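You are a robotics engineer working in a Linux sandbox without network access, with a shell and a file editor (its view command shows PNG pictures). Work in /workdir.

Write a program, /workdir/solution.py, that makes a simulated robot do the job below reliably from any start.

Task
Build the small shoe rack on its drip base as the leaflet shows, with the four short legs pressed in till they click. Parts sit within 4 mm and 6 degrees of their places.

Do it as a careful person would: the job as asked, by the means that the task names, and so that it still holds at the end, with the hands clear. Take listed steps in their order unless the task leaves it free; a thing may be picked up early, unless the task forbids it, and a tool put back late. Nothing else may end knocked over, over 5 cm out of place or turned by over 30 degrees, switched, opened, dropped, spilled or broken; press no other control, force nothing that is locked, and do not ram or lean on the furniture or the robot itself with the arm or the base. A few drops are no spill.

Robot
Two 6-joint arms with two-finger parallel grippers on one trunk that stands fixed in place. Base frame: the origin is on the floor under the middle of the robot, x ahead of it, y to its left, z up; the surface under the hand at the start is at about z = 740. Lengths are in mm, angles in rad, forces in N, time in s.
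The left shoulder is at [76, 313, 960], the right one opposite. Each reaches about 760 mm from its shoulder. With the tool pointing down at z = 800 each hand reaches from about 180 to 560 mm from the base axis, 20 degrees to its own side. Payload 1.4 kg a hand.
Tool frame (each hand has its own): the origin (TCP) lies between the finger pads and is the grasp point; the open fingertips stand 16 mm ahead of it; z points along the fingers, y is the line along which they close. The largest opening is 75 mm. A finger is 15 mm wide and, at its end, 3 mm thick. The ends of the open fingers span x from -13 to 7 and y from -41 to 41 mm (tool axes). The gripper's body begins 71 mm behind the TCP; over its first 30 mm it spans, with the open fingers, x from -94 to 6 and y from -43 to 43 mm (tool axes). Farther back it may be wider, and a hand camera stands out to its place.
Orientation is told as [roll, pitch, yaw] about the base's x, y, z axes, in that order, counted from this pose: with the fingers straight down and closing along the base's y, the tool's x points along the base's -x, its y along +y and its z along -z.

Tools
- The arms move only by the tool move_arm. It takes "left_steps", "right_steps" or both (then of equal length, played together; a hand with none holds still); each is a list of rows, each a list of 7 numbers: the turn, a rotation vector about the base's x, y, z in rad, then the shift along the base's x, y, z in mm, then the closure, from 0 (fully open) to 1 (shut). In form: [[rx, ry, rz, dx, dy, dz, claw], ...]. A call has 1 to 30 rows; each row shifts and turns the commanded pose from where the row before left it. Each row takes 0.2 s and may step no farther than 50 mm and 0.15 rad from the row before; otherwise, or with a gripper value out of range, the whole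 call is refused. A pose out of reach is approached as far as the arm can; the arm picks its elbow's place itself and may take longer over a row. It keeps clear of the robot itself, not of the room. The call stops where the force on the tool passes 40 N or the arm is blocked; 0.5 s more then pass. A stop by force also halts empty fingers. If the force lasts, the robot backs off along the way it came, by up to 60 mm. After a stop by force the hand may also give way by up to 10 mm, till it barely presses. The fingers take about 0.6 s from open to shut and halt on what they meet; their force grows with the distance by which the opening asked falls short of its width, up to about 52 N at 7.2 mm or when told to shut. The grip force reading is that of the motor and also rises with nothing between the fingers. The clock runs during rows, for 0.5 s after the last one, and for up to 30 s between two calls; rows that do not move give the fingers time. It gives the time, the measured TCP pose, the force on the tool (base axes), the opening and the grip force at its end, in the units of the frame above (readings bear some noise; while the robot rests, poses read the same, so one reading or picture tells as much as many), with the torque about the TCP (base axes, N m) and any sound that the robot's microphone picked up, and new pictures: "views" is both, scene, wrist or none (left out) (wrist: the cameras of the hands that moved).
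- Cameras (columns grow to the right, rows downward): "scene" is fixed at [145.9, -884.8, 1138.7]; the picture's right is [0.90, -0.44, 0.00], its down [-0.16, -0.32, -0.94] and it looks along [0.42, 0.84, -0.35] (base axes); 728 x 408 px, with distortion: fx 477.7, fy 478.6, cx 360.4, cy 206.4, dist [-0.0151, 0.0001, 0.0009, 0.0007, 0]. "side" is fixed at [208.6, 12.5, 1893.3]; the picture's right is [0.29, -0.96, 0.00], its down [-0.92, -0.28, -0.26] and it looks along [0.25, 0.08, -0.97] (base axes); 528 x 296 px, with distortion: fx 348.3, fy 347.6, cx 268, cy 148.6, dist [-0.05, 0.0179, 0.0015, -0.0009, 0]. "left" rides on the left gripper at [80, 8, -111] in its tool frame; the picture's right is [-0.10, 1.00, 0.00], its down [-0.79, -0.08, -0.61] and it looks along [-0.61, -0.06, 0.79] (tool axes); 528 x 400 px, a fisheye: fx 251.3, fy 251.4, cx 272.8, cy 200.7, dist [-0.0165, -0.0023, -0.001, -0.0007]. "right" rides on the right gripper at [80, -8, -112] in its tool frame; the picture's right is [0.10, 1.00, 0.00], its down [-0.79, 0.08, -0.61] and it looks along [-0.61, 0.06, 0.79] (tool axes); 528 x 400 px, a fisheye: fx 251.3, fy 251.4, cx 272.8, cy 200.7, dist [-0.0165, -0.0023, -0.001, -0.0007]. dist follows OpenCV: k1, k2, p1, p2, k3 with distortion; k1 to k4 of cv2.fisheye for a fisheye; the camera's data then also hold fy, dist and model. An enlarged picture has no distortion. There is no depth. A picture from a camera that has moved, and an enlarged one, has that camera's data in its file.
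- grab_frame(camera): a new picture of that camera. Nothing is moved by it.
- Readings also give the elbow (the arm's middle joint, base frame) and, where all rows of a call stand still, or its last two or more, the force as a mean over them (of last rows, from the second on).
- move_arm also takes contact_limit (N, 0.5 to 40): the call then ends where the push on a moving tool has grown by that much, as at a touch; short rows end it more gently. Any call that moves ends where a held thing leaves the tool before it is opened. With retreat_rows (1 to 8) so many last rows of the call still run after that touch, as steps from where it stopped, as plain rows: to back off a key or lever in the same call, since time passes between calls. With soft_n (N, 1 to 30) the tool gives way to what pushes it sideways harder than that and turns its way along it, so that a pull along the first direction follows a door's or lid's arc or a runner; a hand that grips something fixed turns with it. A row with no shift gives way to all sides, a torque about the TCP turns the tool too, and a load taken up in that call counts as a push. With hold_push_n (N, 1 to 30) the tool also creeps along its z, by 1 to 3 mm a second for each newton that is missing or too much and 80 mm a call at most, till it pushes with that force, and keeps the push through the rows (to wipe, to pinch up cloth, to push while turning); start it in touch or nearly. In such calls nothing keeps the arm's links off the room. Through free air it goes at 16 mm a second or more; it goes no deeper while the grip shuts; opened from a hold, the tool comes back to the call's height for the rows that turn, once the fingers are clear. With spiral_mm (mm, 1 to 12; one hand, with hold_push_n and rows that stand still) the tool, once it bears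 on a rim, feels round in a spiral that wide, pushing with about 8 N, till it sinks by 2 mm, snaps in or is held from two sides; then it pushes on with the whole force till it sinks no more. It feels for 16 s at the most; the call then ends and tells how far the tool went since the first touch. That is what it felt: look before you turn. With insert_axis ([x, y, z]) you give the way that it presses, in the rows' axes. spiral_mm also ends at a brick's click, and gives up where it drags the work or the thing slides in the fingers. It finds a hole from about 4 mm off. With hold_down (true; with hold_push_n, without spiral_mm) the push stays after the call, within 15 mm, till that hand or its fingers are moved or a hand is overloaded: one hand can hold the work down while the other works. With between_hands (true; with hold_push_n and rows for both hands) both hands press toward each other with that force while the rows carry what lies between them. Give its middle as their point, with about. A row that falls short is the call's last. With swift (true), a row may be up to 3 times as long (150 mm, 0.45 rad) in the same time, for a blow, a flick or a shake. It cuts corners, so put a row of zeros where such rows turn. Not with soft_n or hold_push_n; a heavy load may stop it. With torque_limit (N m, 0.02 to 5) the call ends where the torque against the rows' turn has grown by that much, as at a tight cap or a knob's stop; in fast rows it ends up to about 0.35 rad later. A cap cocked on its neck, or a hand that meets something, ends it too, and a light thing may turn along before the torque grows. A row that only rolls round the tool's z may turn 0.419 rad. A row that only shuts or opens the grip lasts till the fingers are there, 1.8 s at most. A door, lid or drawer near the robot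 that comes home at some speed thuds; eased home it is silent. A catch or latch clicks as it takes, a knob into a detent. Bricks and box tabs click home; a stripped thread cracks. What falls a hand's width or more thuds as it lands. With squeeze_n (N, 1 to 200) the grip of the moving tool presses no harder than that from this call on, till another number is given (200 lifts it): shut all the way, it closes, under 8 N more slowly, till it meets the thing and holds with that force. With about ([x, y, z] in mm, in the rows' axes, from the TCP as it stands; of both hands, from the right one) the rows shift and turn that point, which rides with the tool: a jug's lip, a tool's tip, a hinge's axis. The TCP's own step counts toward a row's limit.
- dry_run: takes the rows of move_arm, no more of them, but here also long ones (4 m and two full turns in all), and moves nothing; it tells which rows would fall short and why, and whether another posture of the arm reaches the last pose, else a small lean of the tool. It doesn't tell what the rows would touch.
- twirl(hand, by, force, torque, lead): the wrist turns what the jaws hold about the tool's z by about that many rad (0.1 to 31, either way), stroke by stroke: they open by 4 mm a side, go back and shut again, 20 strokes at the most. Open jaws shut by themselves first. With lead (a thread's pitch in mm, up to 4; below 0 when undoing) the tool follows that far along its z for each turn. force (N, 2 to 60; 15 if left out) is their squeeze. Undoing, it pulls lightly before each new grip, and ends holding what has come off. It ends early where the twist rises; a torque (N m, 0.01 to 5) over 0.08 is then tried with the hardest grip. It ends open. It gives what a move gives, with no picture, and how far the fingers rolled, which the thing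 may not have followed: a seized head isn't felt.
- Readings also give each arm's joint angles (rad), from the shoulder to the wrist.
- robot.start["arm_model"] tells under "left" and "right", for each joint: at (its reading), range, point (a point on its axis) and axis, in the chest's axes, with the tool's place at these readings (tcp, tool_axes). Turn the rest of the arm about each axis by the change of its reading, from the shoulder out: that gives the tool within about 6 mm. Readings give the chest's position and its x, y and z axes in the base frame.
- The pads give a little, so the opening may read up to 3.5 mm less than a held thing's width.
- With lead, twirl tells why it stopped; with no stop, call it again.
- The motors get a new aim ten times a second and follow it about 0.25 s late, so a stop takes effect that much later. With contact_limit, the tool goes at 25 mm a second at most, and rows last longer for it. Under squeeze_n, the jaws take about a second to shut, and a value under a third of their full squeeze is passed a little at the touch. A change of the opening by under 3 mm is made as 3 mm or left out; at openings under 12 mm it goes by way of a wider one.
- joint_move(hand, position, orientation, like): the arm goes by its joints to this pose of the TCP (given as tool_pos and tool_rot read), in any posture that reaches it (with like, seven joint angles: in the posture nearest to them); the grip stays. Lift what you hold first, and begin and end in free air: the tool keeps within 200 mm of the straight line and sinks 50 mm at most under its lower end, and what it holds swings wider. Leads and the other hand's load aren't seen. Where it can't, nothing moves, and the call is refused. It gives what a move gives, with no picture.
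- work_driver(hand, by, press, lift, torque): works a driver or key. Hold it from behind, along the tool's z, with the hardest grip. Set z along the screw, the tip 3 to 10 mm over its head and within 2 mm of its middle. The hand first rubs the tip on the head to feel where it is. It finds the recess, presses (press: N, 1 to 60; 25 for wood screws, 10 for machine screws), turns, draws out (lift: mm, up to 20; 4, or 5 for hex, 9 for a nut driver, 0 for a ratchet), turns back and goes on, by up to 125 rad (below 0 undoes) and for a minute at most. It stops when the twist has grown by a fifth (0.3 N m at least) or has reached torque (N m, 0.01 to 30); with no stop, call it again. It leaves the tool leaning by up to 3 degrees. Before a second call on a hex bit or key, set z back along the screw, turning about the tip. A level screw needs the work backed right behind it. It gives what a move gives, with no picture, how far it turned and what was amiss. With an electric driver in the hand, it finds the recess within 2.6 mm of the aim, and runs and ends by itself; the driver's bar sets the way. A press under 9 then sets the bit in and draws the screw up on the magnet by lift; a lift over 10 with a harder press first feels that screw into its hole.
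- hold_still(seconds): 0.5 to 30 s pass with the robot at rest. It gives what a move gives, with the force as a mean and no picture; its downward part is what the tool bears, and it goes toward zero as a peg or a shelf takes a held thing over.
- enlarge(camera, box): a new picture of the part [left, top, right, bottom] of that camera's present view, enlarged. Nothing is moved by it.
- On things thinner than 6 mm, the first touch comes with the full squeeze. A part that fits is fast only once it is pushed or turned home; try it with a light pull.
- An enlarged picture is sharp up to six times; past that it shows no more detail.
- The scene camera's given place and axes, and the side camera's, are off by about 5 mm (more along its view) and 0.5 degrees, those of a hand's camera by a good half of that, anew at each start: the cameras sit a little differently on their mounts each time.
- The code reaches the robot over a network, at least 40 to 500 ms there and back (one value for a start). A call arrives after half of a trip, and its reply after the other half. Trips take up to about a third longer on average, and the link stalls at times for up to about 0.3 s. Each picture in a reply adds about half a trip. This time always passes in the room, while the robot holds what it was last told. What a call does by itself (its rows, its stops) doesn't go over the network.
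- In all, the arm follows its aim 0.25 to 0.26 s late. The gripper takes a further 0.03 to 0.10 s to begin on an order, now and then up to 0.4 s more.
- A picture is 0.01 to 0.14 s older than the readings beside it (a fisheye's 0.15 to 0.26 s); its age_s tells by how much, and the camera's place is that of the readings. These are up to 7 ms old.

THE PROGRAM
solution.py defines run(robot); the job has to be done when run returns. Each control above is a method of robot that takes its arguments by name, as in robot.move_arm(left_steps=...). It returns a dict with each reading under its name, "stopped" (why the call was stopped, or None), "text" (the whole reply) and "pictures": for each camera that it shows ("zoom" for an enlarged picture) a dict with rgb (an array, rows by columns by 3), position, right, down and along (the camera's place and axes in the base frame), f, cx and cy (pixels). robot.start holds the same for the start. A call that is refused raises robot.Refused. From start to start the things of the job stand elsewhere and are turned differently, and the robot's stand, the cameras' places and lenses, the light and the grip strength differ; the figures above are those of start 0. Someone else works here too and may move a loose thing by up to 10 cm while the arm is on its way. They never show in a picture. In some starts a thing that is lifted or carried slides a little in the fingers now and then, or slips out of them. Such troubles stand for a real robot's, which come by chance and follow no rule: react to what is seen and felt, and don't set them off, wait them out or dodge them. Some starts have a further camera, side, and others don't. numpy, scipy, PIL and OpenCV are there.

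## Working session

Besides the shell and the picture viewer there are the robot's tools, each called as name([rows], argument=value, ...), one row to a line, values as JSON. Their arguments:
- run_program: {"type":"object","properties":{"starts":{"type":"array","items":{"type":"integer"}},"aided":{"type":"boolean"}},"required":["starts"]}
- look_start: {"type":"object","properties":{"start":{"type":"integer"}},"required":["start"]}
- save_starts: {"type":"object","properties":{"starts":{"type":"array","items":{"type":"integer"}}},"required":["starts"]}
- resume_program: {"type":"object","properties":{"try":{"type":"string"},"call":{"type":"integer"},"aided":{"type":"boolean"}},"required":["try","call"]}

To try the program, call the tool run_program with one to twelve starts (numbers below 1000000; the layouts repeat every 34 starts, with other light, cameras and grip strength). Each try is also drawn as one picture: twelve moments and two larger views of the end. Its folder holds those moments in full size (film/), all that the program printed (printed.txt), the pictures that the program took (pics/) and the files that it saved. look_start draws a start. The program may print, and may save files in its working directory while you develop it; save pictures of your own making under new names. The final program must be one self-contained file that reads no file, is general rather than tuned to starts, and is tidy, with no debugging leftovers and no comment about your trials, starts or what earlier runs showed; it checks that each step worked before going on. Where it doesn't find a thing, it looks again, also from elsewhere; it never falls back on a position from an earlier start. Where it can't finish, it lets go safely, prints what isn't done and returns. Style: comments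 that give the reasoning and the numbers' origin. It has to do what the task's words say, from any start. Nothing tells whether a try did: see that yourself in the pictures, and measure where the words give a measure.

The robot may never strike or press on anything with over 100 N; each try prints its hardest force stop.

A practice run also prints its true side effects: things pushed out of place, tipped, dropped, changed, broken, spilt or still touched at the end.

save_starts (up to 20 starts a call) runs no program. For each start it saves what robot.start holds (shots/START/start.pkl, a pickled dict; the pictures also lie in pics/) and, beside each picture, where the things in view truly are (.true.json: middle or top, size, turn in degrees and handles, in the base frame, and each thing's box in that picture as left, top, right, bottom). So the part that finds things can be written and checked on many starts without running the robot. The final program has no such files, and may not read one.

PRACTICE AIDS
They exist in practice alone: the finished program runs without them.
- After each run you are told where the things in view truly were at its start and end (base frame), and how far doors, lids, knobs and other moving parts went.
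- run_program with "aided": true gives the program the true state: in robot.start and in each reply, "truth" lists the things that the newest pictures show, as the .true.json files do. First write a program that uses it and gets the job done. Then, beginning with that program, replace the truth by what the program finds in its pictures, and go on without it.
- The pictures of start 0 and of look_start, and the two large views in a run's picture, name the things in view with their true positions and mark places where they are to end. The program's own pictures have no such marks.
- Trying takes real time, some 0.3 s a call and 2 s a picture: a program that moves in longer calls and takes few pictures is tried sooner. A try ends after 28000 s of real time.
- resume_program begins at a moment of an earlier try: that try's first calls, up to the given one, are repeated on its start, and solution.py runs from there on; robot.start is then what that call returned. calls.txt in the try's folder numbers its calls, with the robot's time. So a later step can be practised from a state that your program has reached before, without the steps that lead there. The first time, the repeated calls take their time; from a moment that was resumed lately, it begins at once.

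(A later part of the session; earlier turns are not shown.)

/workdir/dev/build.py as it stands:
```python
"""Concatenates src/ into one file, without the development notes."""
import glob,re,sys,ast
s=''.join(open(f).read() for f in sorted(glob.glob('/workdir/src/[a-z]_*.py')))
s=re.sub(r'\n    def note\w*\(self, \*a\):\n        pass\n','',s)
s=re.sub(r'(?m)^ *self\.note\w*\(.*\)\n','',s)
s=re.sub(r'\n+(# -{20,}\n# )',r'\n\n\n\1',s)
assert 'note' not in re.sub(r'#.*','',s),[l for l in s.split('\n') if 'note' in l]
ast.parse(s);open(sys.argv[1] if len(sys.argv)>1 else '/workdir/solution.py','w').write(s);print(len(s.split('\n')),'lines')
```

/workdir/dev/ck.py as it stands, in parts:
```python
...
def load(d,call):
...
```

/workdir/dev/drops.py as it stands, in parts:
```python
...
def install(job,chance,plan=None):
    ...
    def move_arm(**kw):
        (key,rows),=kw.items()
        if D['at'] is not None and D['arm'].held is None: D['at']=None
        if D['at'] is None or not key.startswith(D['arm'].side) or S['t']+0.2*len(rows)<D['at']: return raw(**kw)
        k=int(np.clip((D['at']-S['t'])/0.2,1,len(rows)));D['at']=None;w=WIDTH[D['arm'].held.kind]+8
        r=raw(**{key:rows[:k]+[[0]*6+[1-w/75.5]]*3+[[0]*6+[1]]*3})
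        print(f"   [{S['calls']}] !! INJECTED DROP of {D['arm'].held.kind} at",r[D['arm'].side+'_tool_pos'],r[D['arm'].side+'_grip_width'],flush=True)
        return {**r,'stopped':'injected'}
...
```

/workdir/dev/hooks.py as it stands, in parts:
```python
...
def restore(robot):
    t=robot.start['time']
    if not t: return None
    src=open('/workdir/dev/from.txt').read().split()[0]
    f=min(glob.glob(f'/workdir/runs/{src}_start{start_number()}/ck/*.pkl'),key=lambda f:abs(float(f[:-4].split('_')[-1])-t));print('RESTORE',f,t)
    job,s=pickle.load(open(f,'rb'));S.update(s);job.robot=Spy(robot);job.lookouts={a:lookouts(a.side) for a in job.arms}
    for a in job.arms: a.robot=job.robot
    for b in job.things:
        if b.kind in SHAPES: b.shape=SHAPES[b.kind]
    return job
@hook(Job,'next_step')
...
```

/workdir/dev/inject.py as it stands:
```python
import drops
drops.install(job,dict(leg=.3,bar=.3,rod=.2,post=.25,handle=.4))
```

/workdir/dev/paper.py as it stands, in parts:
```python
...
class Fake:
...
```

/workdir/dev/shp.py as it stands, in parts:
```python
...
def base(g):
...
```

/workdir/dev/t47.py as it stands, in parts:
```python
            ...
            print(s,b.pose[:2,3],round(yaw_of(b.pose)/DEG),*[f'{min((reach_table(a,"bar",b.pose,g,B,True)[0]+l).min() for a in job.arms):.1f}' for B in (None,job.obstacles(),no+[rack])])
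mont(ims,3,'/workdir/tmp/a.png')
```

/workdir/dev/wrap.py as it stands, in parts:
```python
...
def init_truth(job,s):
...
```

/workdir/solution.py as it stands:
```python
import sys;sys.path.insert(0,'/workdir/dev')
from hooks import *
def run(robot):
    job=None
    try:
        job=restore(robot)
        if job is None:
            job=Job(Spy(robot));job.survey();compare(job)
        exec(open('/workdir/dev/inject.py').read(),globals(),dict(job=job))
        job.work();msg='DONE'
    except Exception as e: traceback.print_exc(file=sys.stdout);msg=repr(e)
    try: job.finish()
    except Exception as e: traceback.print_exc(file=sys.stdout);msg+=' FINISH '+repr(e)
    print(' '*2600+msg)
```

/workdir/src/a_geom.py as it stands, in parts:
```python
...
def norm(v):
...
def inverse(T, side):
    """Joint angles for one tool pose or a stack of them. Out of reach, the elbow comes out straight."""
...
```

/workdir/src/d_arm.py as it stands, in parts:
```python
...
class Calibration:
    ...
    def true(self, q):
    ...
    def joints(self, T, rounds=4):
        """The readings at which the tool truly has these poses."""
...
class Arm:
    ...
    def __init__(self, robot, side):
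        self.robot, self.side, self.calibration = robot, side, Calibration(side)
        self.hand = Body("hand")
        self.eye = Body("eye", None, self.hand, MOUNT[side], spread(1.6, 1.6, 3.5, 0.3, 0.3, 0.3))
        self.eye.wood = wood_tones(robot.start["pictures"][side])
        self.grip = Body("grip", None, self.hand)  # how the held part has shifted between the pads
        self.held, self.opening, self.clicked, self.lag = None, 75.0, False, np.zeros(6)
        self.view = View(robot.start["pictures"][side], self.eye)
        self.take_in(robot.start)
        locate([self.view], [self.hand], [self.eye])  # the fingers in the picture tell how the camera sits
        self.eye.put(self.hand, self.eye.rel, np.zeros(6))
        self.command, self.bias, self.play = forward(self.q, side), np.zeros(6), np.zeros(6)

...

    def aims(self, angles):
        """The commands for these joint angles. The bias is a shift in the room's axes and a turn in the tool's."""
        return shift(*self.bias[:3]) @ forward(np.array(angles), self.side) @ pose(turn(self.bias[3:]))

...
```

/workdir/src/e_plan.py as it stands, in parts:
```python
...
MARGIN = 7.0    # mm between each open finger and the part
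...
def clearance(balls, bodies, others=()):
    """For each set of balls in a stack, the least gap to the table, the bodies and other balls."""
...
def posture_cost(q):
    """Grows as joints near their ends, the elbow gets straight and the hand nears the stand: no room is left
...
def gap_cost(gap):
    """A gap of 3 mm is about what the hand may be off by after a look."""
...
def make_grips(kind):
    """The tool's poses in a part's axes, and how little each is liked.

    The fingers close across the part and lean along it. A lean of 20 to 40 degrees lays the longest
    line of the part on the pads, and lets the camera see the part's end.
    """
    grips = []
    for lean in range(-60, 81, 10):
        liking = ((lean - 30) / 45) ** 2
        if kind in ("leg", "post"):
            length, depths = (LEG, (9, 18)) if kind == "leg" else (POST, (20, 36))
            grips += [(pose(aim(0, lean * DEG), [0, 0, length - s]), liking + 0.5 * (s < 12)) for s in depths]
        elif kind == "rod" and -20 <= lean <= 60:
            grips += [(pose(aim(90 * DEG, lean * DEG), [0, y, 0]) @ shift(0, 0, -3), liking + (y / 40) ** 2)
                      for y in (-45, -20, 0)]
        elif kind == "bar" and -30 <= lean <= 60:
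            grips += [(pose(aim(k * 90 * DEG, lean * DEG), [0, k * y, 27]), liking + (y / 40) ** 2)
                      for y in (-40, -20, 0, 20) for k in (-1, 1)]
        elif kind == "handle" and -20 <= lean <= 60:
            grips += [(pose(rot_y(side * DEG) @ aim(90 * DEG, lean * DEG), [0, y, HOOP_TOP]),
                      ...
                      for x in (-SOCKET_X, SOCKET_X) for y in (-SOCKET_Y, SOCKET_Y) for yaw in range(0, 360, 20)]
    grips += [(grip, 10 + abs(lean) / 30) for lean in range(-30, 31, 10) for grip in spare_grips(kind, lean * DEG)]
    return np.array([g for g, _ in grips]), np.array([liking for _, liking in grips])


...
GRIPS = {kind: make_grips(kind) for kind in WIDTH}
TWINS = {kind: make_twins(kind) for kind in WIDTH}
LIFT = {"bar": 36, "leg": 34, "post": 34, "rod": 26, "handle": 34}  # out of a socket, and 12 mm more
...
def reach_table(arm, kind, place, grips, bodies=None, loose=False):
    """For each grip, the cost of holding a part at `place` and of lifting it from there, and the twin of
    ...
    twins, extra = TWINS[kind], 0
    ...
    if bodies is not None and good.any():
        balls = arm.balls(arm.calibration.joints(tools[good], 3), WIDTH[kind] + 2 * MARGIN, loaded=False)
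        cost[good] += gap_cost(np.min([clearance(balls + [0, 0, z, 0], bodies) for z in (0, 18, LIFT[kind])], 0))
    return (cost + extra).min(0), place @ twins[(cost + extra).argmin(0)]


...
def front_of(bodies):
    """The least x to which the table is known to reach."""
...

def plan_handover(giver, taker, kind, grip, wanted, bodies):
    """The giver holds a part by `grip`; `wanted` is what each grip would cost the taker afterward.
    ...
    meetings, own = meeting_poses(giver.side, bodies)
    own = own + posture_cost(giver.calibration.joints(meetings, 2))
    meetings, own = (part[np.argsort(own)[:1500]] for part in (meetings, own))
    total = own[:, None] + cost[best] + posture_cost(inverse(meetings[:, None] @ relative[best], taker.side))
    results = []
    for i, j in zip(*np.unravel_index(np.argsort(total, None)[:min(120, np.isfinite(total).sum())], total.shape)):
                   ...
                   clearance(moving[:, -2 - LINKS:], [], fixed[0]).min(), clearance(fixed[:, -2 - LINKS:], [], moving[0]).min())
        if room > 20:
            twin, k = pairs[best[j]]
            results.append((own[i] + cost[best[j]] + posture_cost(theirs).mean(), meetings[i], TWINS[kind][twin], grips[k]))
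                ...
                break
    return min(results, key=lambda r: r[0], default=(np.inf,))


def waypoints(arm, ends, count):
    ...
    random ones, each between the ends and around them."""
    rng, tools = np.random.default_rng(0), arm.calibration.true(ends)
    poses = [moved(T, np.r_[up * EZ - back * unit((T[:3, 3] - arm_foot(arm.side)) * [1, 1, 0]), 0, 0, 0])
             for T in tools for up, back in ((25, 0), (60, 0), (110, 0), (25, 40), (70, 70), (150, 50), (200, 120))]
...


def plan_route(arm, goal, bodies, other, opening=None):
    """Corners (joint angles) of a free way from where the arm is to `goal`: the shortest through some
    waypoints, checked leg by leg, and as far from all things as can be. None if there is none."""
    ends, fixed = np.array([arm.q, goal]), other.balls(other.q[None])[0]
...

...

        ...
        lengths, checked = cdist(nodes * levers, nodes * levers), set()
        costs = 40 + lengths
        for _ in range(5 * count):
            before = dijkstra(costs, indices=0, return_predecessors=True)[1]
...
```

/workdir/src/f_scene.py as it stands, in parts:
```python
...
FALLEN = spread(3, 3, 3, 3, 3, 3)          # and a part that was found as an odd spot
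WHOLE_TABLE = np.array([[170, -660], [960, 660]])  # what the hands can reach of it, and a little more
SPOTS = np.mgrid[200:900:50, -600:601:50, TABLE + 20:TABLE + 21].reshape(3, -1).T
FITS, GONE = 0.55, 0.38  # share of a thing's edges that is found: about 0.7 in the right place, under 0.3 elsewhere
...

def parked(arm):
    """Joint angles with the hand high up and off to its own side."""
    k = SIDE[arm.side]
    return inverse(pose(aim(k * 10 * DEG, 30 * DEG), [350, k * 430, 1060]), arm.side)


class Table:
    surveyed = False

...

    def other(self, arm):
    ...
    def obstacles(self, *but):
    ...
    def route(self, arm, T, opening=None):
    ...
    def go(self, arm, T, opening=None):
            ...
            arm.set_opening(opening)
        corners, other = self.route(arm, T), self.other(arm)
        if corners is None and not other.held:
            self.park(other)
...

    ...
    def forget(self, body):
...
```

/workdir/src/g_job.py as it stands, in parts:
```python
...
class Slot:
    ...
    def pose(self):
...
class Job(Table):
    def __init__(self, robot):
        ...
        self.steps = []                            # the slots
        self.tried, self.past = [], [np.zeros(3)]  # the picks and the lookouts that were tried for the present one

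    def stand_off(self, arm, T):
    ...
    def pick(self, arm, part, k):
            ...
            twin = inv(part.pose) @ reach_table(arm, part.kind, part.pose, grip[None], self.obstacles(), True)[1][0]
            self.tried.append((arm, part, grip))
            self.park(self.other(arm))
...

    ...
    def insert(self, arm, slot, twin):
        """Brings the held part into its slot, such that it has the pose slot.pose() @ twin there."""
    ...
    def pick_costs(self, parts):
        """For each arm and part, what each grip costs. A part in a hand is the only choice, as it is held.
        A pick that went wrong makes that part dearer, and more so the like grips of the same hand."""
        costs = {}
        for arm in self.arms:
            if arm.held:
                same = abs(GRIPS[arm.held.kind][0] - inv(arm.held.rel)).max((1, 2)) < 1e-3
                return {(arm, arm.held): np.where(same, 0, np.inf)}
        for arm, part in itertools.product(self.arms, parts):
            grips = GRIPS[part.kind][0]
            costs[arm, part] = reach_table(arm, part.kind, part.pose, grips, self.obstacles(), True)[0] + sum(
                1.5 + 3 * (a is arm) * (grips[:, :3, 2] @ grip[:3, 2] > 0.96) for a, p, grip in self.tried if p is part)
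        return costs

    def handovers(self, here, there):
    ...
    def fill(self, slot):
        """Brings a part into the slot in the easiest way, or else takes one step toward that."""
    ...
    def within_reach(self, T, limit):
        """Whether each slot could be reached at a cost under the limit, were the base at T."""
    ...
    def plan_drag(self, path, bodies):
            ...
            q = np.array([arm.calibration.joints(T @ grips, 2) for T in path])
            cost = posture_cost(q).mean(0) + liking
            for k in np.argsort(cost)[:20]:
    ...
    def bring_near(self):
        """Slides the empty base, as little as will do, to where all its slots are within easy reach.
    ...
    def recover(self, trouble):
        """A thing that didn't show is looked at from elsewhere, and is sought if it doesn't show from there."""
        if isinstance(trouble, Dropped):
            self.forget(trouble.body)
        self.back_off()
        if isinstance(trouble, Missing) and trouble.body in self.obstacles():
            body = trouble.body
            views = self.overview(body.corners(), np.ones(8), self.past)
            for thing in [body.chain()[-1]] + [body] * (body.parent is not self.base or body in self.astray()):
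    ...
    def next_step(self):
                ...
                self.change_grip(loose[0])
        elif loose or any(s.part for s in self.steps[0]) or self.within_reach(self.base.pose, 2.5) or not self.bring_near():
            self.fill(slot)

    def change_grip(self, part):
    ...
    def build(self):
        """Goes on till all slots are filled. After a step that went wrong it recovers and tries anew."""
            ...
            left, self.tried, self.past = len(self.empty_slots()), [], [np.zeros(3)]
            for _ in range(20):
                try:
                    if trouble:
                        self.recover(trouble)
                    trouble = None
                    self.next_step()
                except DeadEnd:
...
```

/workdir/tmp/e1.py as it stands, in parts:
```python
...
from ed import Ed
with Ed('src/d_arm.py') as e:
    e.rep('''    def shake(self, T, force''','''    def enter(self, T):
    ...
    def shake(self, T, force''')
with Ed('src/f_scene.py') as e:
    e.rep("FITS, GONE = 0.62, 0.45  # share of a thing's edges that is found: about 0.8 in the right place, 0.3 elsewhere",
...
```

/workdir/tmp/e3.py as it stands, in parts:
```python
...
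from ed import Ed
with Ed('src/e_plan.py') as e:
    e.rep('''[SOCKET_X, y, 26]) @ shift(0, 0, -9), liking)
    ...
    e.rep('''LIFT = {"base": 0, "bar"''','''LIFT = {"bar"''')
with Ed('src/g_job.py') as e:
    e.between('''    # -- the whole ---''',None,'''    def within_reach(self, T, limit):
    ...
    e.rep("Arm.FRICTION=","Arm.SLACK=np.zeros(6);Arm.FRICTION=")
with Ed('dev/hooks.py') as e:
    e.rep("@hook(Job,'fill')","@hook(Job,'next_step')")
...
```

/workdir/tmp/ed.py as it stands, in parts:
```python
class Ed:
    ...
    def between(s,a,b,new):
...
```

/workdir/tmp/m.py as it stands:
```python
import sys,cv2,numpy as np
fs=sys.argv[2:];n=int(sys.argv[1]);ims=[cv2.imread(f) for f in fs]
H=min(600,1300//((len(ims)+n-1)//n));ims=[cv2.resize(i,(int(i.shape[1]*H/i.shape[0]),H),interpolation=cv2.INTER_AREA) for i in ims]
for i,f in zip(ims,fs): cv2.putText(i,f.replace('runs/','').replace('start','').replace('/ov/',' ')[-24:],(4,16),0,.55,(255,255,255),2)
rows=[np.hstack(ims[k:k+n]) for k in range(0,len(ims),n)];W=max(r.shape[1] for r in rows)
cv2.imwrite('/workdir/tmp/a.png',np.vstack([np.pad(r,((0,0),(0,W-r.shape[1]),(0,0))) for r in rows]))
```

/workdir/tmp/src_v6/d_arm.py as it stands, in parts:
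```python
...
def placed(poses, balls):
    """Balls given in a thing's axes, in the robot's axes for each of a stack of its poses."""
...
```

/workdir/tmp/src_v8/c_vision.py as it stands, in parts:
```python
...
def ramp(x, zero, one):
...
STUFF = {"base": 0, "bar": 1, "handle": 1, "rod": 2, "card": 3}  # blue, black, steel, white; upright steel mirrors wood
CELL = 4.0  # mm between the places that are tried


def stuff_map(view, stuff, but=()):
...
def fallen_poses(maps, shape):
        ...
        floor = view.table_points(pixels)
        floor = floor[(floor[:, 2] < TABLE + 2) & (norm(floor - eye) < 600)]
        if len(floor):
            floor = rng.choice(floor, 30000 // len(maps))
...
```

```bash
cd /workdir && cp -r src tmp/src_v9 && cat > tmp/e60.py <<'EOF'
import sys;sys.path.insert(0,'/workdir/tmp');from ed import Ed
with Ed('src/d_arm.py') as e:
    e.rep('''        self.held, self.opening, self.clicked, self.lag = None, 75.0, False, np.zeros(6)
''','''        self.held, self.opening, self.clicked, self.lag = None, 75.0, False, np.zeros(6)
        self.goal, self.shunned = None, []  # joint angles: where it was last sent, and where things went wrong
''')
    e.rep('''    def aims(self, angles):''','''    def dislike(self, q):
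        """A cost for postures within about half a rad of those that went wrong, so that a new try differs."""
        return sum(3 * np.exp(-norm(q - bad) ** 2 / 0.3) for bad in self.shunned)

    def aims(self, angles):''')
with Ed('src/e_plan.py') as e:
    e.rep("for lean in range(-30, 31, 10) for grip in spare_grips","for lean in range(-40, 51, 10) for grip in spare_grips")
    e.rep('''        balls = arm.balls(arm.calibration.joints(tools[good], 3), WIDTH[kind] + 2 * MARGIN, loaded=False)
        cost[good] += gap_cost(np.min([clearance(balls + [0, 0, z, 0], bodies) for z in (0, 18, LIFT[kind])], 0))
''','''        q = arm.calibration.joints(tools[good], 3)
        balls = arm.balls(q, WIDTH[kind] + 2 * MARGIN, loaded=False)
        gap = np.min([clearance(balls + [0, 0, z, 0], bodies) for z in (0, 18, LIFT[kind])], 0)
        cost[good] += gap_cost(gap) + arm.dislike(q)
''')
    e.rep('''    own = own + posture_cost(giver.calibration.joints(meetings, 2))
''','''    q = giver.calibration.joints(meetings, 2)
    own = own + posture_cost(q) + giver.dislike(q)
''')
    e.rep('''    total = own[:, None] + cost[best] + posture_cost(inverse(meetings[:, None] @ relative[best], taker.side))
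''','''    q = inverse(meetings[:, None] @ relative[best], taker.side)
    total = own[:, None] + cost[best] + posture_cost(q) + taker.dislike(q)
''')
    e.between('''        if room > 20:
''','''    return min(results, key=lambda r: r[0], default=(np.inf,))''','''        if room > 20:  # a taker that has to get around the giver may find no way
            coming = taker.balls(np.linspace(parked(taker), theirs[1], 15), opening)
            around_giver = 4 * (clearance(coming, [], fixed[0]).min() < 5)
            twin, k = pairs[best[j]]
            results.append((own[i] + cost[best[j]] + (posture_cost(theirs) + taker.dislike(theirs)).mean() + around_giver,
                            meetings[i], TWINS[kind][twin], grips[k]))
            if len(results) > 5 and not around_giver:
                break
''')
    e.rep('''def plan_handover(''','''def parked(arm):
    """Joint angles with the hand high up and off to its own side."""
    k = SIDE[arm.side]
    return inverse(pose(aim(k * 10 * DEG, 30 * DEG), [350, k * 430, 1060]), arm.side)


def plan_handover(''')
    e.rep("    rng, tools = np.random.default_rng(0), arm.calibration.true(ends)\n","    rng, tools = np.random.default_rng(len(arm.shunned)), arm.calibration.true(ends)\n")
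    e.rep('''def plan_route(''','''def hazard(arm, q, bodies):
    """How ill the held part would fall at these joint angles: off the table's front, out of reach, or far down."""
    if not arm.held:
        return np.zeros(len(q))
    x, _, z = placed(arm.calibration.true(q) @ arm.grip.rel @ arm.held.rel, arm.held.shape.balls).T[:3]
    return 6 * ramp(x.min(0) - front_of(bodies), 90, -30) ** 2 + 2 * ramp(x.mean(0), 600, 720) + (z.min(0) - TABLE) / 150


def plan_route(''')
    e.rep('''        costs = 40 + lengths
''','''        risks = hazard(arm, nodes, bodies)
        costs = 40 + lengths * (1 + (risks + risks[:, None]) / 2)
''')
    e.rep('''the shortest through some
    waypoints, checked leg by leg, and as far from all things as can be. None if there is none."""''','''the shortest and safest through
    some waypoints, checked leg by leg, and as far from all things as can be. None if there is none."""''')
with Ed('src/f_scene.py') as e:
    e.between('def parked(arm):','class Table:','')
    e.rep('''        corners, other = self.route(arm, T), self.other(arm)
''','''        corners, other, arm.goal = self.route(arm, T), self.other(arm), arm.calibration.joints(T)
''')
    e.rep('''WHOLE_TABLE = np.array([[170, -660], [960, 660]])  # what the hands can reach of it, and a little more
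''','')
with Ed('src/c_vision.py') as e:
    e.rep('''CELL = 4.0  # mm between the places that are tried
''','''CELL = 4.0  # mm between the places that are tried
WHOLE_TABLE = np.array([[170, -660], [960, 660]])  # what the hands can reach of it, and a little more
''')
    e.rep('''        floor = floor[(floor[:, 2] < TABLE + 2) & (norm(floor - eye) < 600)]
''','''        over_table = ((floor[:, :2] > WHOLE_TABLE[0]) & (floor[:, :2] < WHOLE_TABLE[1])).all(1)
        floor = floor[over_table & (floor[:, 2] < TABLE + 2) & (norm(floor - eye) < 600)]
''')
with Ed('src/g_job.py') as e:
    e.rep('''        self.tried, self.past = [], [np.zeros(3)]  # the picks and the lookouts that were tried for the present one
''','''        self.tried, self.past = [], [np.zeros(3)]  # the parts and the lookouts that were tried for the present one
        self.base_stays = False
''')
    e.rep("self.tried.append((arm, part, grip))","self.tried.append(part)")
    e.rep('''        A pick that went wrong makes that part dearer, and more so the like grips of the same hand."""''','''        A pick that went wrong makes that part dearer."""''')
    e.between('''            grips = GRIPS[part.kind][0]
            costs[arm, part] =''','''        return costs
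''','''            cost = reach_table(arm, part.kind, part.pose, GRIPS[part.kind][0], self.obstacles(), True)[0]
            costs[arm, part] = cost + 1.5 * self.tried.count(part)
''')
    e.rep("cost = posture_cost(q).mean(0) + liking","cost = posture_cost(q).mean(0) + liking + arm.dislike(q[0])")
    e.rep('''        elif loose or any(s.part for s in self.steps[0]) or self.within_reach(self.base.pose, 2.5) or not self.bring_near():
            self.fill(slot)
''','''        elif self.base_stays or self.within_reach(self.base.pose, 2.5) or not self.bring_near():
            self.base_stays = True
            self.fill(slot)
''')
    e.rep('''            for _ in range(20):
                try:
                    if trouble:
                        self.recover(trouble)
                    trouble = None
''','''            for arm in self.arms:
                arm.shunned = []
            for _ in range(20):
                try:
                    if trouble:
                        self.recover(trouble)
                    trouble = self.arms[0].goal = self.arms[1].goal = None
''')
    e.rep('''        if isinstance(trouble, Dropped):
            self.forget(trouble.body)
''','''        if isinstance(trouble, Dropped):
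            self.forget(trouble.body)
        else:
            for arm in self.arms:
                arm.shunned += [arm.goal] * (arm.goal is not None)
''')
with Ed('dev/drops.py') as e:
    e.rep("1,len(rows)))","1,min(len(rows),24)))")
with Ed('dev/hooks.py') as e:
    e.rep("    for a in job.arms: a.robot=job.robot\n","    for a in job.arms: a.robot=job.robot;a.__dict__.setdefault('shunned',[]);a.__dict__.setdefault('goal',None)\n    job.__dict__.setdefault('base_stays',any(s.part for s in job.steps[0]))\n")
with Ed('dev/ck.py') as e:
    e.rep("    return job","    for a in job.arms: a.__dict__.setdefault('shunned',[]);a.__dict__.setdefault('goal',None)\n    return job")
EOF
python3 tmp/e60.py && cat dev/paper.py
```

```text
from wrap import *
class Fake:
    Refused=KeyError
    def __init__(s,start):
        s.start=pickle.load(open(f'/workdir/shots/{start}/start.pkl','rb'));s.r={k:v for k,v in s.start.items() if k!='pictures'};s.T={h:read_pose(s.r,h) for h in SIDE};s.t=0;s.n=0
    def move_arm(s,**kw):
        for h in SIDE:
            for row in kw.get(h+'_steps',[]):
                s.T[h]=moved(s.T[h],np.r_[row[3:6],row[:3]]);s.t+=.2;w=75.5*(1-row[6])
                s.r[h+'_grip_width']=w if w>1 else max(getattr(s,'last',{}).get(h,0)-2*MARGIN-1,0)
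                if w>1: s.last={**getattr(s,'last',{}),h:w}
            s.r[h+'_tool_pos']=s.T[h][:3,3].copy();s.r[h+'_tool_rot']=Rotation.from_matrix(s.T[h][:3,:3]@DOWN).as_euler('xyz')
        s.t+=.7;s.n+=1
        return dict(s.r)
def jm(s,hand,position,orientation,like):
    s.T[hand]=read_pose({hand+'_tool_pos':position,hand+'_tool_rot':orientation},hand);s.r[hand+'_tool_pos']=np.array(position);s.r[hand+'_tool_rot']=orientation;s.n+=1;return dict(s.r)
Fake.joint_move=jm;EL=[]
Arm.SLACK=np.zeros(6);Arm.FRICTION=np.zeros(6);Arm.STIFFNESS=np.full(6,1e12)
Job.look=lambda self,arm,focus=(),close=():{b:1 for b in self.things}
W=[]
def insert(self,arm,slot,twin):
    part=arm.held;tool=lambda P:slot.pose()@P@twin@inv(arm.grip.rel@part.rel);kind=slot.kind
    self.go(arm,tool(raised(WAY_IN[kind][0],6)));pts=apply(slot.pose(),np.array(TIPS[kind])+[0,0,DEPTH[kind]+5])
    EL.append(arm.q[2]);L=self.watch(arm,pts,[np.zeros(3)]);w=L[-1];r=pts-w.eye.pose[:3,3]
    seen=~hidden(w.eye.pose[:3,3],pts,self.screens(w,w.hand)())&(np.array([off_axis(w,p[None]) for p in pts])<.8)
    W.append(f"{kind[0]}:"+('-' if len(L)<2 else '/'.join(f"{n:.0f}@{np.arcsin(a)/DEG:.0f}" if v else 'x' for v,n,a in zip(seen,norm(r)/10,abs(np.cross(unit(r*[1,1,0]),unit((pts-arm.eye.pose[:3,3])*[1,1,0]))[:,2])))))
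    arm.line(tool(np.eye(4)));slot.part=part;self.let_go(arm,slot.base,slot.pose(),PLAY[slot.kind])
Job.insert=insert
def rec(self,t): raise RuntimeError(str(t))
Job.recover=rec
def drag(self,arm,grip,path):
    self.park(self.other(arm));self.close_on(arm,self.base,np.eye(4),grip)
    for T in path[1:]: arm.line(T@grip);self.base.rel=T
    self.withdraw(arm,self.base)
Job.drag=drag
if __name__=='__main__':
    starts=[int(a) for a in sys.argv[1:]] or range(34)
    for s in starts:
        costs=[]
        if len(starts)>2: Job.note=lambda self,k,c,side,g,h:costs.append(f"{k[0]}{side[0].upper()}{'*' if h is not None else ''}{c:.0f}")
        R=Fake(s);job=Job(R);init_truth(job,s);t0=time.time()
        try: job.build();res='ok'
        except (Trouble,RuntimeError) as e: res=str(e)
        print(s,' '.join(costs),res,f'{time.time()-t0:.0f}s sim {R.t:.0f} calls {R.n} elbow {np.round(sorted(EL)[:3],2)}',flush=True);EL.clear();print('      ',*W) if os.environ.get('W') else 0;W.clear()
```

```bash
cd /workdir/dev && export OMP_NUM_THREADS=1 OPENBLAS_NUM_THREADS=1 && cat > t53.py <<'EOF'
from paper import *
import paper
H=[]
f=Arm.follow
def follow(self,path,*a,**k):
    if self.held and k.get('rest')==2:
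        q=np.array(path);x,_,z=placed(self.calibration.true(q)@self.grip.rel@self.held.rel,self.held.shape.balls).T[:3]
        fr=front_of(J.obstacles());H.append((self.held.kind,x.mean(0).min()-fr,min(x.mean(0)[[0,-1]])-fr,z.min(0).max()-TABLE,len(path)))
    f(self,path,*a,**k)
Arm.follow=follow
if sys.argv[1]=='off':
    import wrap
    plan_route.__globals__['hazard']=lambda arm,q,b:np.zeros(len(q))
for s in map(int,sys.argv[2:]):
    costs=[];Job.note=lambda self,k,c,side,g,h:costs.append(f"{k[0]}{side[0].upper()}{'*' if h is not None else ''}{c:.0f}")
    R=Fake(s);J=job=Job(R);init_truth(job,s);t0=time.time();H.clear()
    try: job.build();res='ok'
    except (Trouble,RuntimeError) as e: res=str(e)
    a=np.array([h[1:] for h in H])
    print(s,res,f'{time.time()-t0:.0f}s sim {R.t:.0f} calls {R.n}','minx',np.sort(a[:,0])[:4].round(),'back',np.sort(a[:,1]-a[:,0])[-3:].round(),'height',np.sort(a[:,2])[-4:].round(),a[:,2].mean().round(),'rows',a[:,3].mean().round(),sum('*' in c for c in costs),flush=True)
EOF
(python3 t53.py off 19 9 3 0 5 > ../tmp/o1.txt &  python3 t53.py on 19 9 3 0 5 > ../tmp/o2.txt; wait); cat ../tmp/o1.txt ../tmp/o2.txt
```

```text
19 ok 33s sim 887 calls 336 minx [-4. 38. 49. 50.] back [ 3. 15. 18.] height [305. 322. 416. 434.] 207.0 rows 23.0 3
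9 ok 36s sim 904 calls 342 minx [-18.  11.  20.  25.] back [11. 15. 29.] height [328. 330. 459. 485.] 207.0 rows 22.0 4
3 ok 58s sim 968 calls 371 minx [32. 41. 46. 78.] back [ 0. 15. 24.] height [395. 412. 426. 479.] 229.0 rows 22.0 6
0 ok 35s sim 793 calls 302 minx [-6.  6. 67. 89.] back [ 3.  5. 65.] height [301. 328. 435. 441.] 210.0 rows 24.0 1
5 ok 27s sim 789 calls 292 minx [-6. 23. 43. 46.] back [13. 15. 37.] height [323. 412. 441. 489.] 219.0 rows 24.0 0
19 ok 41s sim 890 calls 337 minx [-4. 47. 53. 57.] back [ 3.  6. 15.] height [271. 278. 280. 322.] 178.0 rows 24.0 3
9 ok 37s sim 907 calls 340 minx [-18.  11.  25.  27.] back [ 31.  42. 111.] height [282. 295. 295. 364.] 176.0 rows 24.0 4
3 ok 55s sim 966 calls 370 minx [32. 46. 58. 78.] back [ 4. 24. 68.] height [272. 292. 295. 361.] 183.0 rows 23.0 6
0 ok 38s sim 795 calls 304 minx [-6.  6. 73. 89.] back [31. 32. 65.] height [266. 275. 276. 307.] 177.0 rows 25.0 1
5 ok 33s sim 787 calls 293 minx [-8. 49. 50. 51.] back [ 9. 11. 32.] height [285. 290. 292. 323.] 179.0 rows 25.0 0
```

```bash
cd /workdir && n=$(grep -n "INJECTED" runs/034_start19/printed.txt | head -1 | cut -d: -f1); sed -n "$((n-16)),$((n+3))p" runs/034_start19/printed.txt | cut -c1-170; grep "vs truth" runs/034_start19/printed.txt; python3 - <<'EOF'
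import json,glob
for f in glob.glob('shots/19/pics/*scene*.true.json')+glob.glob('shots/19/*scene*.true.json'):
    d=json.load(open(f))
    d=d if isinstance(d,list) else d.get('things',d)
    for t in d: print(t.get('name'),t.get('middle') or t.get('top'),t.get('size'))
EOF
ls shots/19/pics
```

```text
    [105] relax l [1.3 -0.6 3.5 0.0 -0.3 -0.1] bias [2.1 -1.8 2.1 -0.2 -0.6 -0.0] F [-2.  2.  1.]
    [106] open l 26 -> 25.6 [-0.2 -1.2 -0.1 0.0 -0.0 0.1]
    [107] line l [506.2 194.9 837.2] err [2.1 -1.0 -0.6 -0.1 -0.2 -0.1] F [ 1. -0. -2.] 
CHECKPOINT call 107 t 287.4 pics 34 cpu 55
== leg cost 1.2 left [ 0.  0. 42.] z[ 0.5   0.   -0.87] 
    [108] open l 26 -> 25.6 [0.0 0.0 0.0 0.0 0.0 0.0]
    [109] go l [253.2 373.2 844.0] err [-0.7 -2.0 3.9 0.3 0.1 -0.1] q [ 0.13 -0.21  2.56  0.65  0.52  1.36] t 299.6
      find hand fit [254. 371.] -92 hit 297/366 worst 0.00
  [110] look27 x1 l[1.1 -0.4 -0.2 -0.2 -0.1 -0.1] holder:0.79[-0.8 0.4 0.0 0.0 0.0 -0.0] leg:0.71[-0.8 0.4 -0.0 -0.2 -0.2 -0.0] base:-1.00[0.0 0.0 0.0 0.0 0.0 0.0] 0.7s
    [111] line l [252.2 373.5 836.0] err [-0.1 -0.4 -0.0 0.0 0.7 0.1] F [-0.  0.  0.] 
    [112] line l [252.1 373.4 812.0] err [0.0 0.3 -1.7 0.0 0.3 0.0] F [-1. -1.  1.] 
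    [113] line l [252.2 373.5 788.0] err [-1.4 0.7 0.3 0.2 0.3 0.2] F [ 0. -1.  1.] 
    [114] shake l [252.2 373.5 788.0] err [1.1 -0.4 0.5 0.1 -0.8 0.1] F [-0.  0.  0.] ()
    [115] open l 0 -> 10.6 [-1.5 -0.1 -0.1 0.0 0.3 0.0]
    [116] line l [251.8 373.0 822.4] err [2.0 0.6 1.4 -0.0 -0.4 -0.0] F [ 0.  1. -2.] 
   [117] !! heard: thud
   [117] !! INJECTED DROP of leg at [246.4, 330.8, 876.7] 0.0
Trying anew: the leg slipped out of the fingers.
    [118] relax l [0.4 1.1 0.2 0.0 -0.0 0.1] bias [0.0 0.0 0.0 0.0 0.0 0.0] F [-0.  0. -1.]
    [119] relax r [0.7 0.2 2.0 -0.3 -0.2 0.1] bias [0.5 -0.9 0.6 0.1 -0.1 0.0] F [-1. -0. -0.]
   vs truth base [3.2 5.4] 0.8
   vs truth rest [10.8 2.8] 1.1
   vs truth holder [-5.1 3.2] 1.4
   vs truth leaflet [-6.1 16.9] -0.6
   vs truth bar [4.7 0.2] 1.6
   vs truth bar [6.8 -1.8] 1.4
   vs truth bar [1.2 1.5] 1.6
   vs truth bar [-0.0 0.3] 1.7
drip base None [360.0, 190.0, 28.0]
long post None [12.0, 12.0, 130.0]
long post None [12.0, 12.0, 130.0]
long post None [12.0, 12.0, 130.0]
long post None [12.0, 12.0, 130.0]
side bar None [23.0, 163.0, 44.0]
side bar None [23.0, 163.0, 44.0]
shelf rod None [317.0, 10.0, 10.0]
shelf rod None [317.0, 10.0, 10.0]
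shelf rod None [317.0, 10.0, 10.0]
side bar None [23.0, 163.0, 44.0]
side bar None [23.0, 163.0, 44.0]
shelf rod None [317.0, 10.0, 10.0]
shelf rod None [317.0, 10.0, 10.0]
shelf rod None [317.0, 10.0, 10.0]
hoop handle None [15.0, 161.0, 76.0]
000_left.json
000_left.png
000_left.true.json
000_right.json
000_right.png
000_right.true.json
000_scene.json
000_scene.png
000_scene.true.json
000_side.json
000_side.png
000_side.true.json
```

View /workdir/shots/19/pics/000_scene.png

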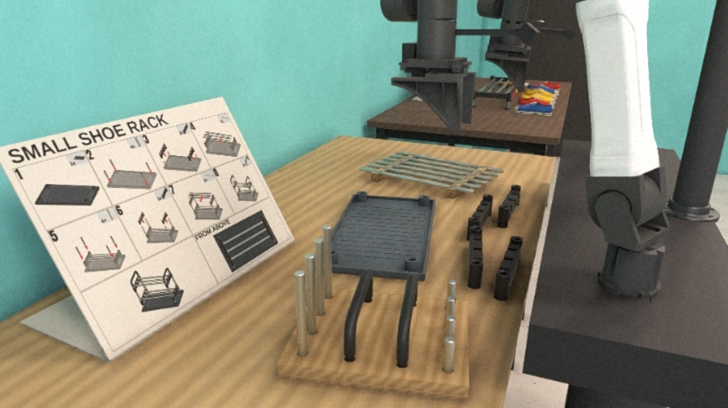

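```bash
cd /workdir && python3 dev/build.py && python3 -c "
import solution" && python3 -m pyflakes solution.py 2>/dev/null | head
```

```text
2662 lines
```

run_program(starts=[100,105,133])

```text
start 100: the program ran to its end; ended at 1733 s after 746 calls; force stops 0; side effects: none; picture: runs/035_start100/film.png
truly, at the start (base frame, mm): drip base middle [579.0, -122.0, 754.0], turned 165.0 degrees; long post middle [626.0, 345.0, 811.0], turned -96.0 degrees; long post middle [621.0, 298.0, 811.0], turned -96.0 degrees; long post middle [616.0, 252.0, 811.0], turned -96.0 degrees; long post middle [612.0, 205.0, 811.0], turned -96.0 degrees; side bar middle [314.0, 116.0, 762.0], turned 40.0 degrees; side bar middle [260.0, -181.0, 762.0], turned -178.0 degrees; shelf rod middle [544.0, -329.0, 763.0], turned -8.0 degrees; shelf rod middle [538.0, -366.0, 763.0], turned -8.0 degrees; shelf rod middle [533.0, -404.0, 763.0], turned -8.0 degrees; side bar middle [546.0, 91.0, 762.0], turned -109.0 degrees; side bar middle [320.0, -94.0, 762.0], turned 7.0 degrees; shelf rod middle [527.0, -441.0, 763.0], turned -8.0 degrees; shelf rod middle [522.0, -479.0, 763.0], turned -8.0 degrees; shelf rod middle [516.0, -517.0, 763.0], turned -8.0 degrees; hoop handle middle [494.0, 287.0, 784.0], turned -6.0 degrees
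truly, at the end (base frame, mm): drip base middle [536.0, -82.0, 754.0], turned 138.0 degrees; long post middle [374.0, -29.0, 877.0], turned -148.0 degrees; long post middle [468.0, 74.0, 877.0], turned -117.0 degrees; long post middle [604.0, -238.0, 877.0], turned 107.0 degrees; long post middle [698.0, -134.0, 877.0], turned -117.0 degrees; side bar middle [651.0, -186.0, 944.0], turned 138.0 degrees; side bar middle [651.0, -186.0, 810.0], turned 138.0 degrees; shelf rod middle [537.0, -83.0, 817.0], turned -42.0 degrees; shelf rod middle [564.0, -53.0, 817.0], turned -42.0 degrees; shelf rod middle [536.0, -82.0, 951.0], turned -42.0 degrees; side bar middle [421.0, 23.0, 810.0], turned -42.0 degrees; side bar middle [421.0, 22.0, 944.0], turned -42.0 degrees; shelf rod middle [509.0, -111.0, 951.0], turned -42.0 degrees; shelf rod middle [509.0, -111.0, 817.0], turned -42.0 degrees; shelf rod middle [564.0, -53.0, 951.0], turned -42.0 degrees; hoop handle middle [651.0, -186.0, 984.0], turned 138.0 degrees

start 105: the program ran to its end; ended at 1919 s after 828 calls; force stops 0; side effects: none; picture: runs/035_start105/film.png
truly, at the start (base frame, mm): drip base middle [700.0, -23.0, 754.0], turned -81.0 degrees; long post middle [647.0, 401.0, 811.0], turned -76.0 degrees; long post middle [658.0, 356.0, 811.0], turned -76.0 degrees; long post middle [669.0, 311.0, 811.0], turned -76.0 degrees; long post middle [680.0, 265.0, 811.0], turned -76.0 degrees; side bar middle [454.0, 72.0, 762.0], turned 0.0 degrees; side bar middle [438.0, -122.0, 762.0], turned -180.0 degrees; shelf rod middle [525.0, -308.0, 763.0], turned -2.0 degrees; shelf rod middle [524.0, -346.0, 763.0], turned -2.0 degrees; shelf rod middle [523.0, -384.0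, 763.0], turned -2.0 degrees; side bar middle [517.0, 43.0, 762.0], turned 175.0 degrees; side bar middle [500.0, -168.0, 762.0], turned 162.0 degrees; shelf rod middle [522.0, -422.0, 763.0], turned -2.0 degrees; shelf rod middle [521.0, -460.0, 763.0], turned -2.0 degrees; shelf rod middle [520.0, -498.0, 763.0], turned -2.0 degrees; hoop handle middle [542.0, 303.0, 784.0], turned 14.0 degrees
truly, at the end (base frame, mm): drip base middle [626.0, -10.0, 754.0], turned -79.0 degrees; long post middle [725.0, -149.0, 877.0], turned 161.0 degrees; long post middle [666.0, 155.0, 877.0], turned -94.0 degrees; long post middle [528.0, 129.0, 877.0], turned -93.0 degrees; long post middle [587.0, -176.0, 877.0], turned -154.0 degrees; side bar middle [597.0, 142.0, 944.0], turned -79.0 degrees; side bar middle [656.0, -163.0, 944.0], turned 101.0 degrees; shelf rod middle [666.0, -3.0, 817.0], turned 101.0 degrees; shelf rod middle [626.0, -11.0, 817.0], turned 101.0 degrees; shelf rod middle [626.0, -12.0, 951.0], turned 101.0 degrees; side bar middle [597.0, 142.0, 810.0], turned -79.0 degrees; side bar middle [656.0, -163.0, 810.0], turned 101.0 degrees; shelf rod middle [587.0, -18.0, 951.0], turned 101.0 degrees; shelf rod middle [587.0, -18.0, 817.0], turned 101.0 degrees; shelf rod middle [666.0, -1.0, 951.0], turned 101.0 degrees; hoop handle middle [656.0, -163.0, 984.0], turned -79.0 degrees

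start 133: the program ran to its end; ended at 2109 s after 788 calls; force stops 0; side effects: tr handle1 is still touched; picture: runs/035_start133/film.png
truly, at the start (base frame, mm): drip base middle [607.0, -27.0, 754.0], turned 179.0 degrees; long post middle [621.0, 454.0, 811.0], turned -79.0 degrees; long post middle [630.0, 408.0, 811.0], turned -79.0 degrees; long post middle [638.0, 363.0, 811.0], turned -79.0 degrees; long post middle [647.0, 317.0, 811.0], turned -79.0 degrees; side bar middle [577.0, 205.0, 762.0], turned 85.0 degrees; side bar middle [324.0, 76.0, 762.0], turned -20.0 degrees; shelf rod middle [475.0, -239.0, 763.0], turned 1.0 degrees; shelf rod middle [476.0, -277.0, 763.0], turned 1.0 degrees; shelf rod middle [477.0, -315.0, 763.0], turned 1.0 degrees; side bar middle [398.0, 105.0, 762.0], turned 180.0 degrees; side bar middle [479.0, -178.0, 762.0], turned -87.0 degrees; shelf rod middle [478.0, -353.0, 763.0], turned 1.0 degrees; shelf rod middle [478.0, -391.0, 763.0], turned 1.0 degrees; shelf rod middle [479.0, -429.0, 763.0], turned 1.0 degrees; hoop handle middle [511.0, 363.0, 784.0], turned 11.0 degrees
truly, at the end (base frame, mm): drip base middle [495.0, 4.0, 754.0], turned 151.0 degrees; long post middle [664.0, -9.0, 877.0], turned -107.0 degrees; long post middle [392.0, 140.0, 877.0], turned -118.0 degrees; long post middle [324.0, 17.0, 877.0], turned -134.0 degrees; long post middle [597.0, -132.0, 877.0], turned -149.0 degrees; side bar middle [358.0, 78.0, 944.0], turned -28.0 degrees; side bar middle [631.0, -71.0, 944.0], turned 151.0 degrees; shelf rod middle [494.0, 3.0, 817.0], turned -29.0 degrees; shelf rod middle [513.0, 40.0, 817.0], turned -29.0 degrees; shelf rod middle [493.0, 4.0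, 827.0], turned -28.0 degrees; side bar middle [631.0, -71.0, 810.0], turned 151.0 degrees; side bar middle [358.0, 78.0, 810.0], turned -29.0 degrees; shelf rod middle [474.0, -31.0, 827.0], turned -29.0 degrees; shelf rod middle [476.0, -32.0, 817.0], turned -29.0 degrees; shelf rod middle [514.0, 39.0, 827.0], turned -29.0 degrees; hoop handle middle [630.0, -71.0, 984.0], turned -29.0 degrees
Trying anew: the base isn't where it was.
The work has stopped: the handle can't be found. Still to be placed: handle.
```

View /workdir/runs/035_start133/film.png

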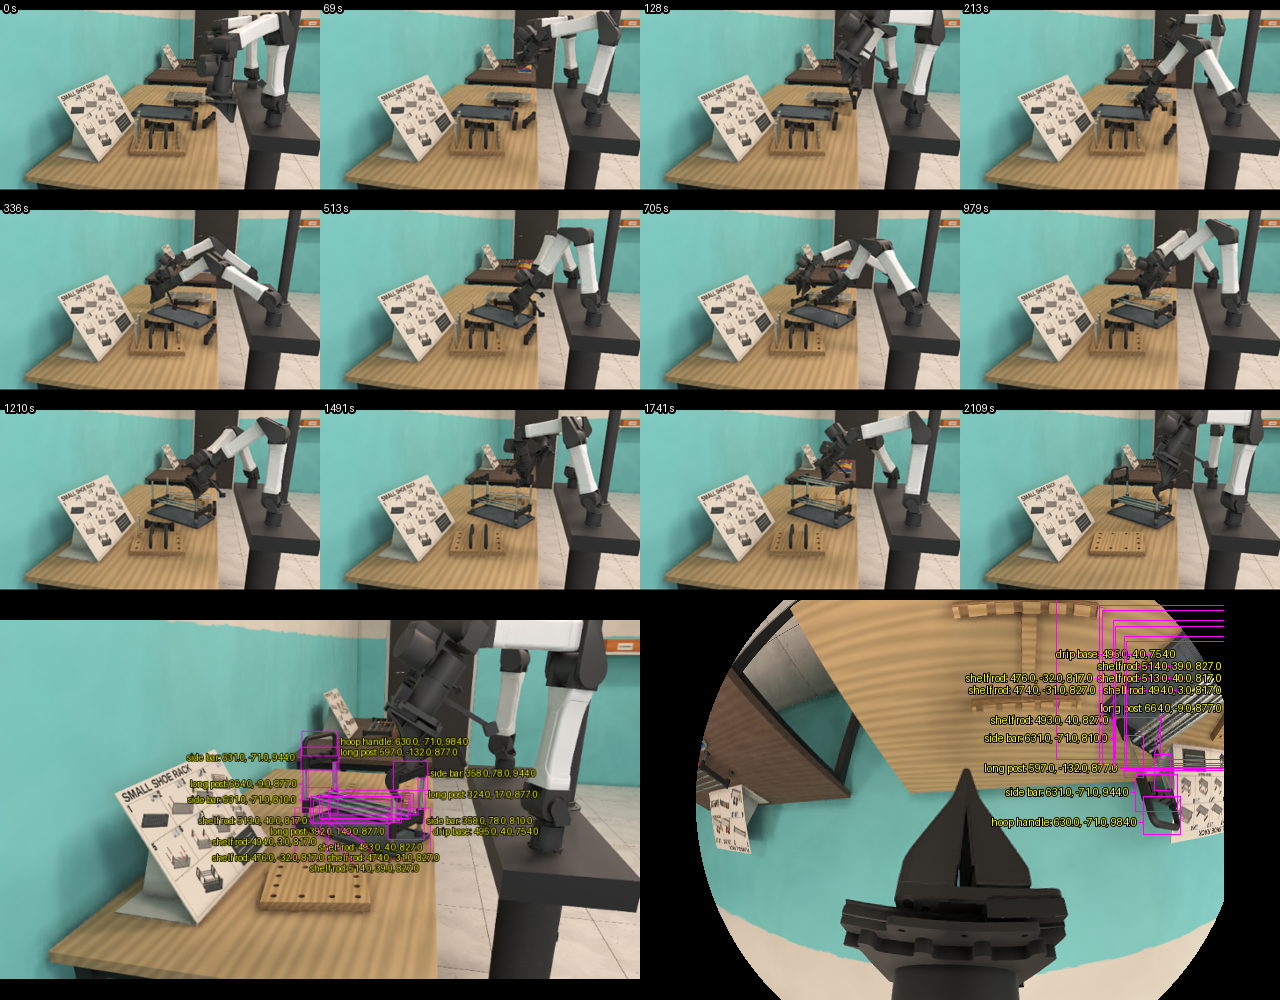

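```bash
cd /workdir && cat runs/035_start133/printed.txt | cut -c1-300 | head -20; cat runs/035_start100/printed.txt | head -5 | cut -c1-200;  cat runs/035_start105/printed.txt | head -5| cut -c1-200; ls runs/035_start133 runs/035_start133/film; ls runs/035_start133/pics | wc -l; head -3 runs/035_start133/calls.txt | cut -c1-300
```

```text
Trying anew: the base isn't where it was.
The work has stopped: the handle can't be found. Still to be placed: handle.
runs/035_start133:
calls.txt
film
film.png
pics
printed.txt
solution.py

runs/035_start133/film:
00_0s.png
01_69s.png
02_128s.png
03_213s.png
04_336s.png
05_513s.png
06_705s.png
07_979s.png
08_1210s.png
09_1491s.png
10_1741s.png
11_2109s.png
416
1 2.9 s move_arm
2 8.0 s move_arm
3 8.4 s grab_frame
```

```bash
cd /workdir && tail -110 runs/035_start133/calls.txt | awk '{printf "%s:%s:%s ", $1,$2,substr($4,1,4)}'; echo; ls runs/035_start133/pics | grep png | tail -36 | tr '\n' ' '
```

```text
679:1785.5:move 680:1792.1:move 681:1792.4:grab 682:1794.6:move 683:1796.6:move 684:1798.7:move 685:1802.1:move 686:1804.0:move 687:1805.9:move 688:1808.1:move 689:1814.6:move 690:1819.3:move 691:1822.8:move 692:1824.9:move 693:1829.6:move 694:1829.9:grab 695:1830.6:grab 696:1831.3:enla 697:1831.8:enla 698:1835.3:move 699:1838.7:move 700:1841.3:move 701:1843.4:move 702:1846.9:move 703:1848.0:join 704:1849.8:move 705:1853.1:move 706:1853.4:grab 707:1854.2:enla 708:1860.5:move 709:1862.3:move 710:1869.3:move 711:1869.7:grab 712:1872.4:move 713:1874.2:move 714:1876.4:move 715:1879.9:move 716:1881.8:move 717:1884.2:move 718:1890.4:move 719:1893.8:move 720:1895.8:move 721:1902.4:move 722:1902.7:grab 723:1903.3:grab 724:1904.1:enla 725:1907.1:move 726:1910.0:move 727:1911.8:move 728:1915.3:move 729:1916.4:join 730:1918.3:move 731:1920.2:move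 732:1920.6:grab 733:1921.2:enla 734:1921.7:enla 735:1925.5:move 736:1931.2:move 737:1931.5:grab 738:1936.9:move 739:1937.3:grab 740:1946.5:move 741:1946.8:grab 742:1955.0:move 743:1955.4:grab 744:1956.2:enla 745:1959.8:move 746:1960.2:grab 747:1961.1:enla 748:1966.9:move 749:1967.2:grab 750:1974.3:move 751:1974.7:grab 752:1980.6:move 753:1981.0:grab 754:1987.1:move 755:1987.4:grab 756:1996.0:move 757:1996.3:grab 758:2006.4:move 759:2009.5:move 760:2009.8:grab 761:2015.2:move 762:2015.6:grab 763:2021.3:move 764:2021.7:grab 765:2028.6:move 766:2028.9:grab 767:2035.9:move 768:2036.3:grab 769:2046.5:move 770:2047.5:move 771:2048.0:grab 772:2058.1:move 773:2058.4:grab 774:2066.5:move 775:2066.9:grab 776:2074.1:move 777:2074.4:grab 778:2082.3:move 779:2082.8:grab 780:2089.5:move 781:2089.8:grab 782:2091.3:enla 783:2095.2:join 784:2096.2:join 785:2101.6:move 786:2102.6:join 787:2103.6:join 788:2108.6:move 
756_left.png 757_zoom.png 758_zoom.png 768_right.png 769_zoom.png 773_left.png 784_left.png 785_right.png 786_zoom.png 794_left.png 795_zoom.png 796_zoom.png 799_left.png 802_left.png 804_left.png 806_right.png 807_zoom.png 809_right.png 810_zoom.png 812_left.png 814_right.png 816_right.png 818_left.png 820_left.png 823_right.png 825_right.png 827_left.png 829_right.png 831_left.png 835_left.png 837_left.png 839_right.png 841_right.png 843_right.png 845_right.png 846_zoom.png 
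```

View /workdir/runs/035_start133/film/11_2109s.png

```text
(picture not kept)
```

```bash
cd /workdir && P=runs/035_start133/pics; python3 tmp/m.py 3 $P/784_left.png $P/785_right.png $P/786_zoom.png $P/794_left.png $P/795_zoom.png $P/796_zoom.png $P/799_left.png $P/802_left.png $P/804_left.png
```

```text
(no output)
```

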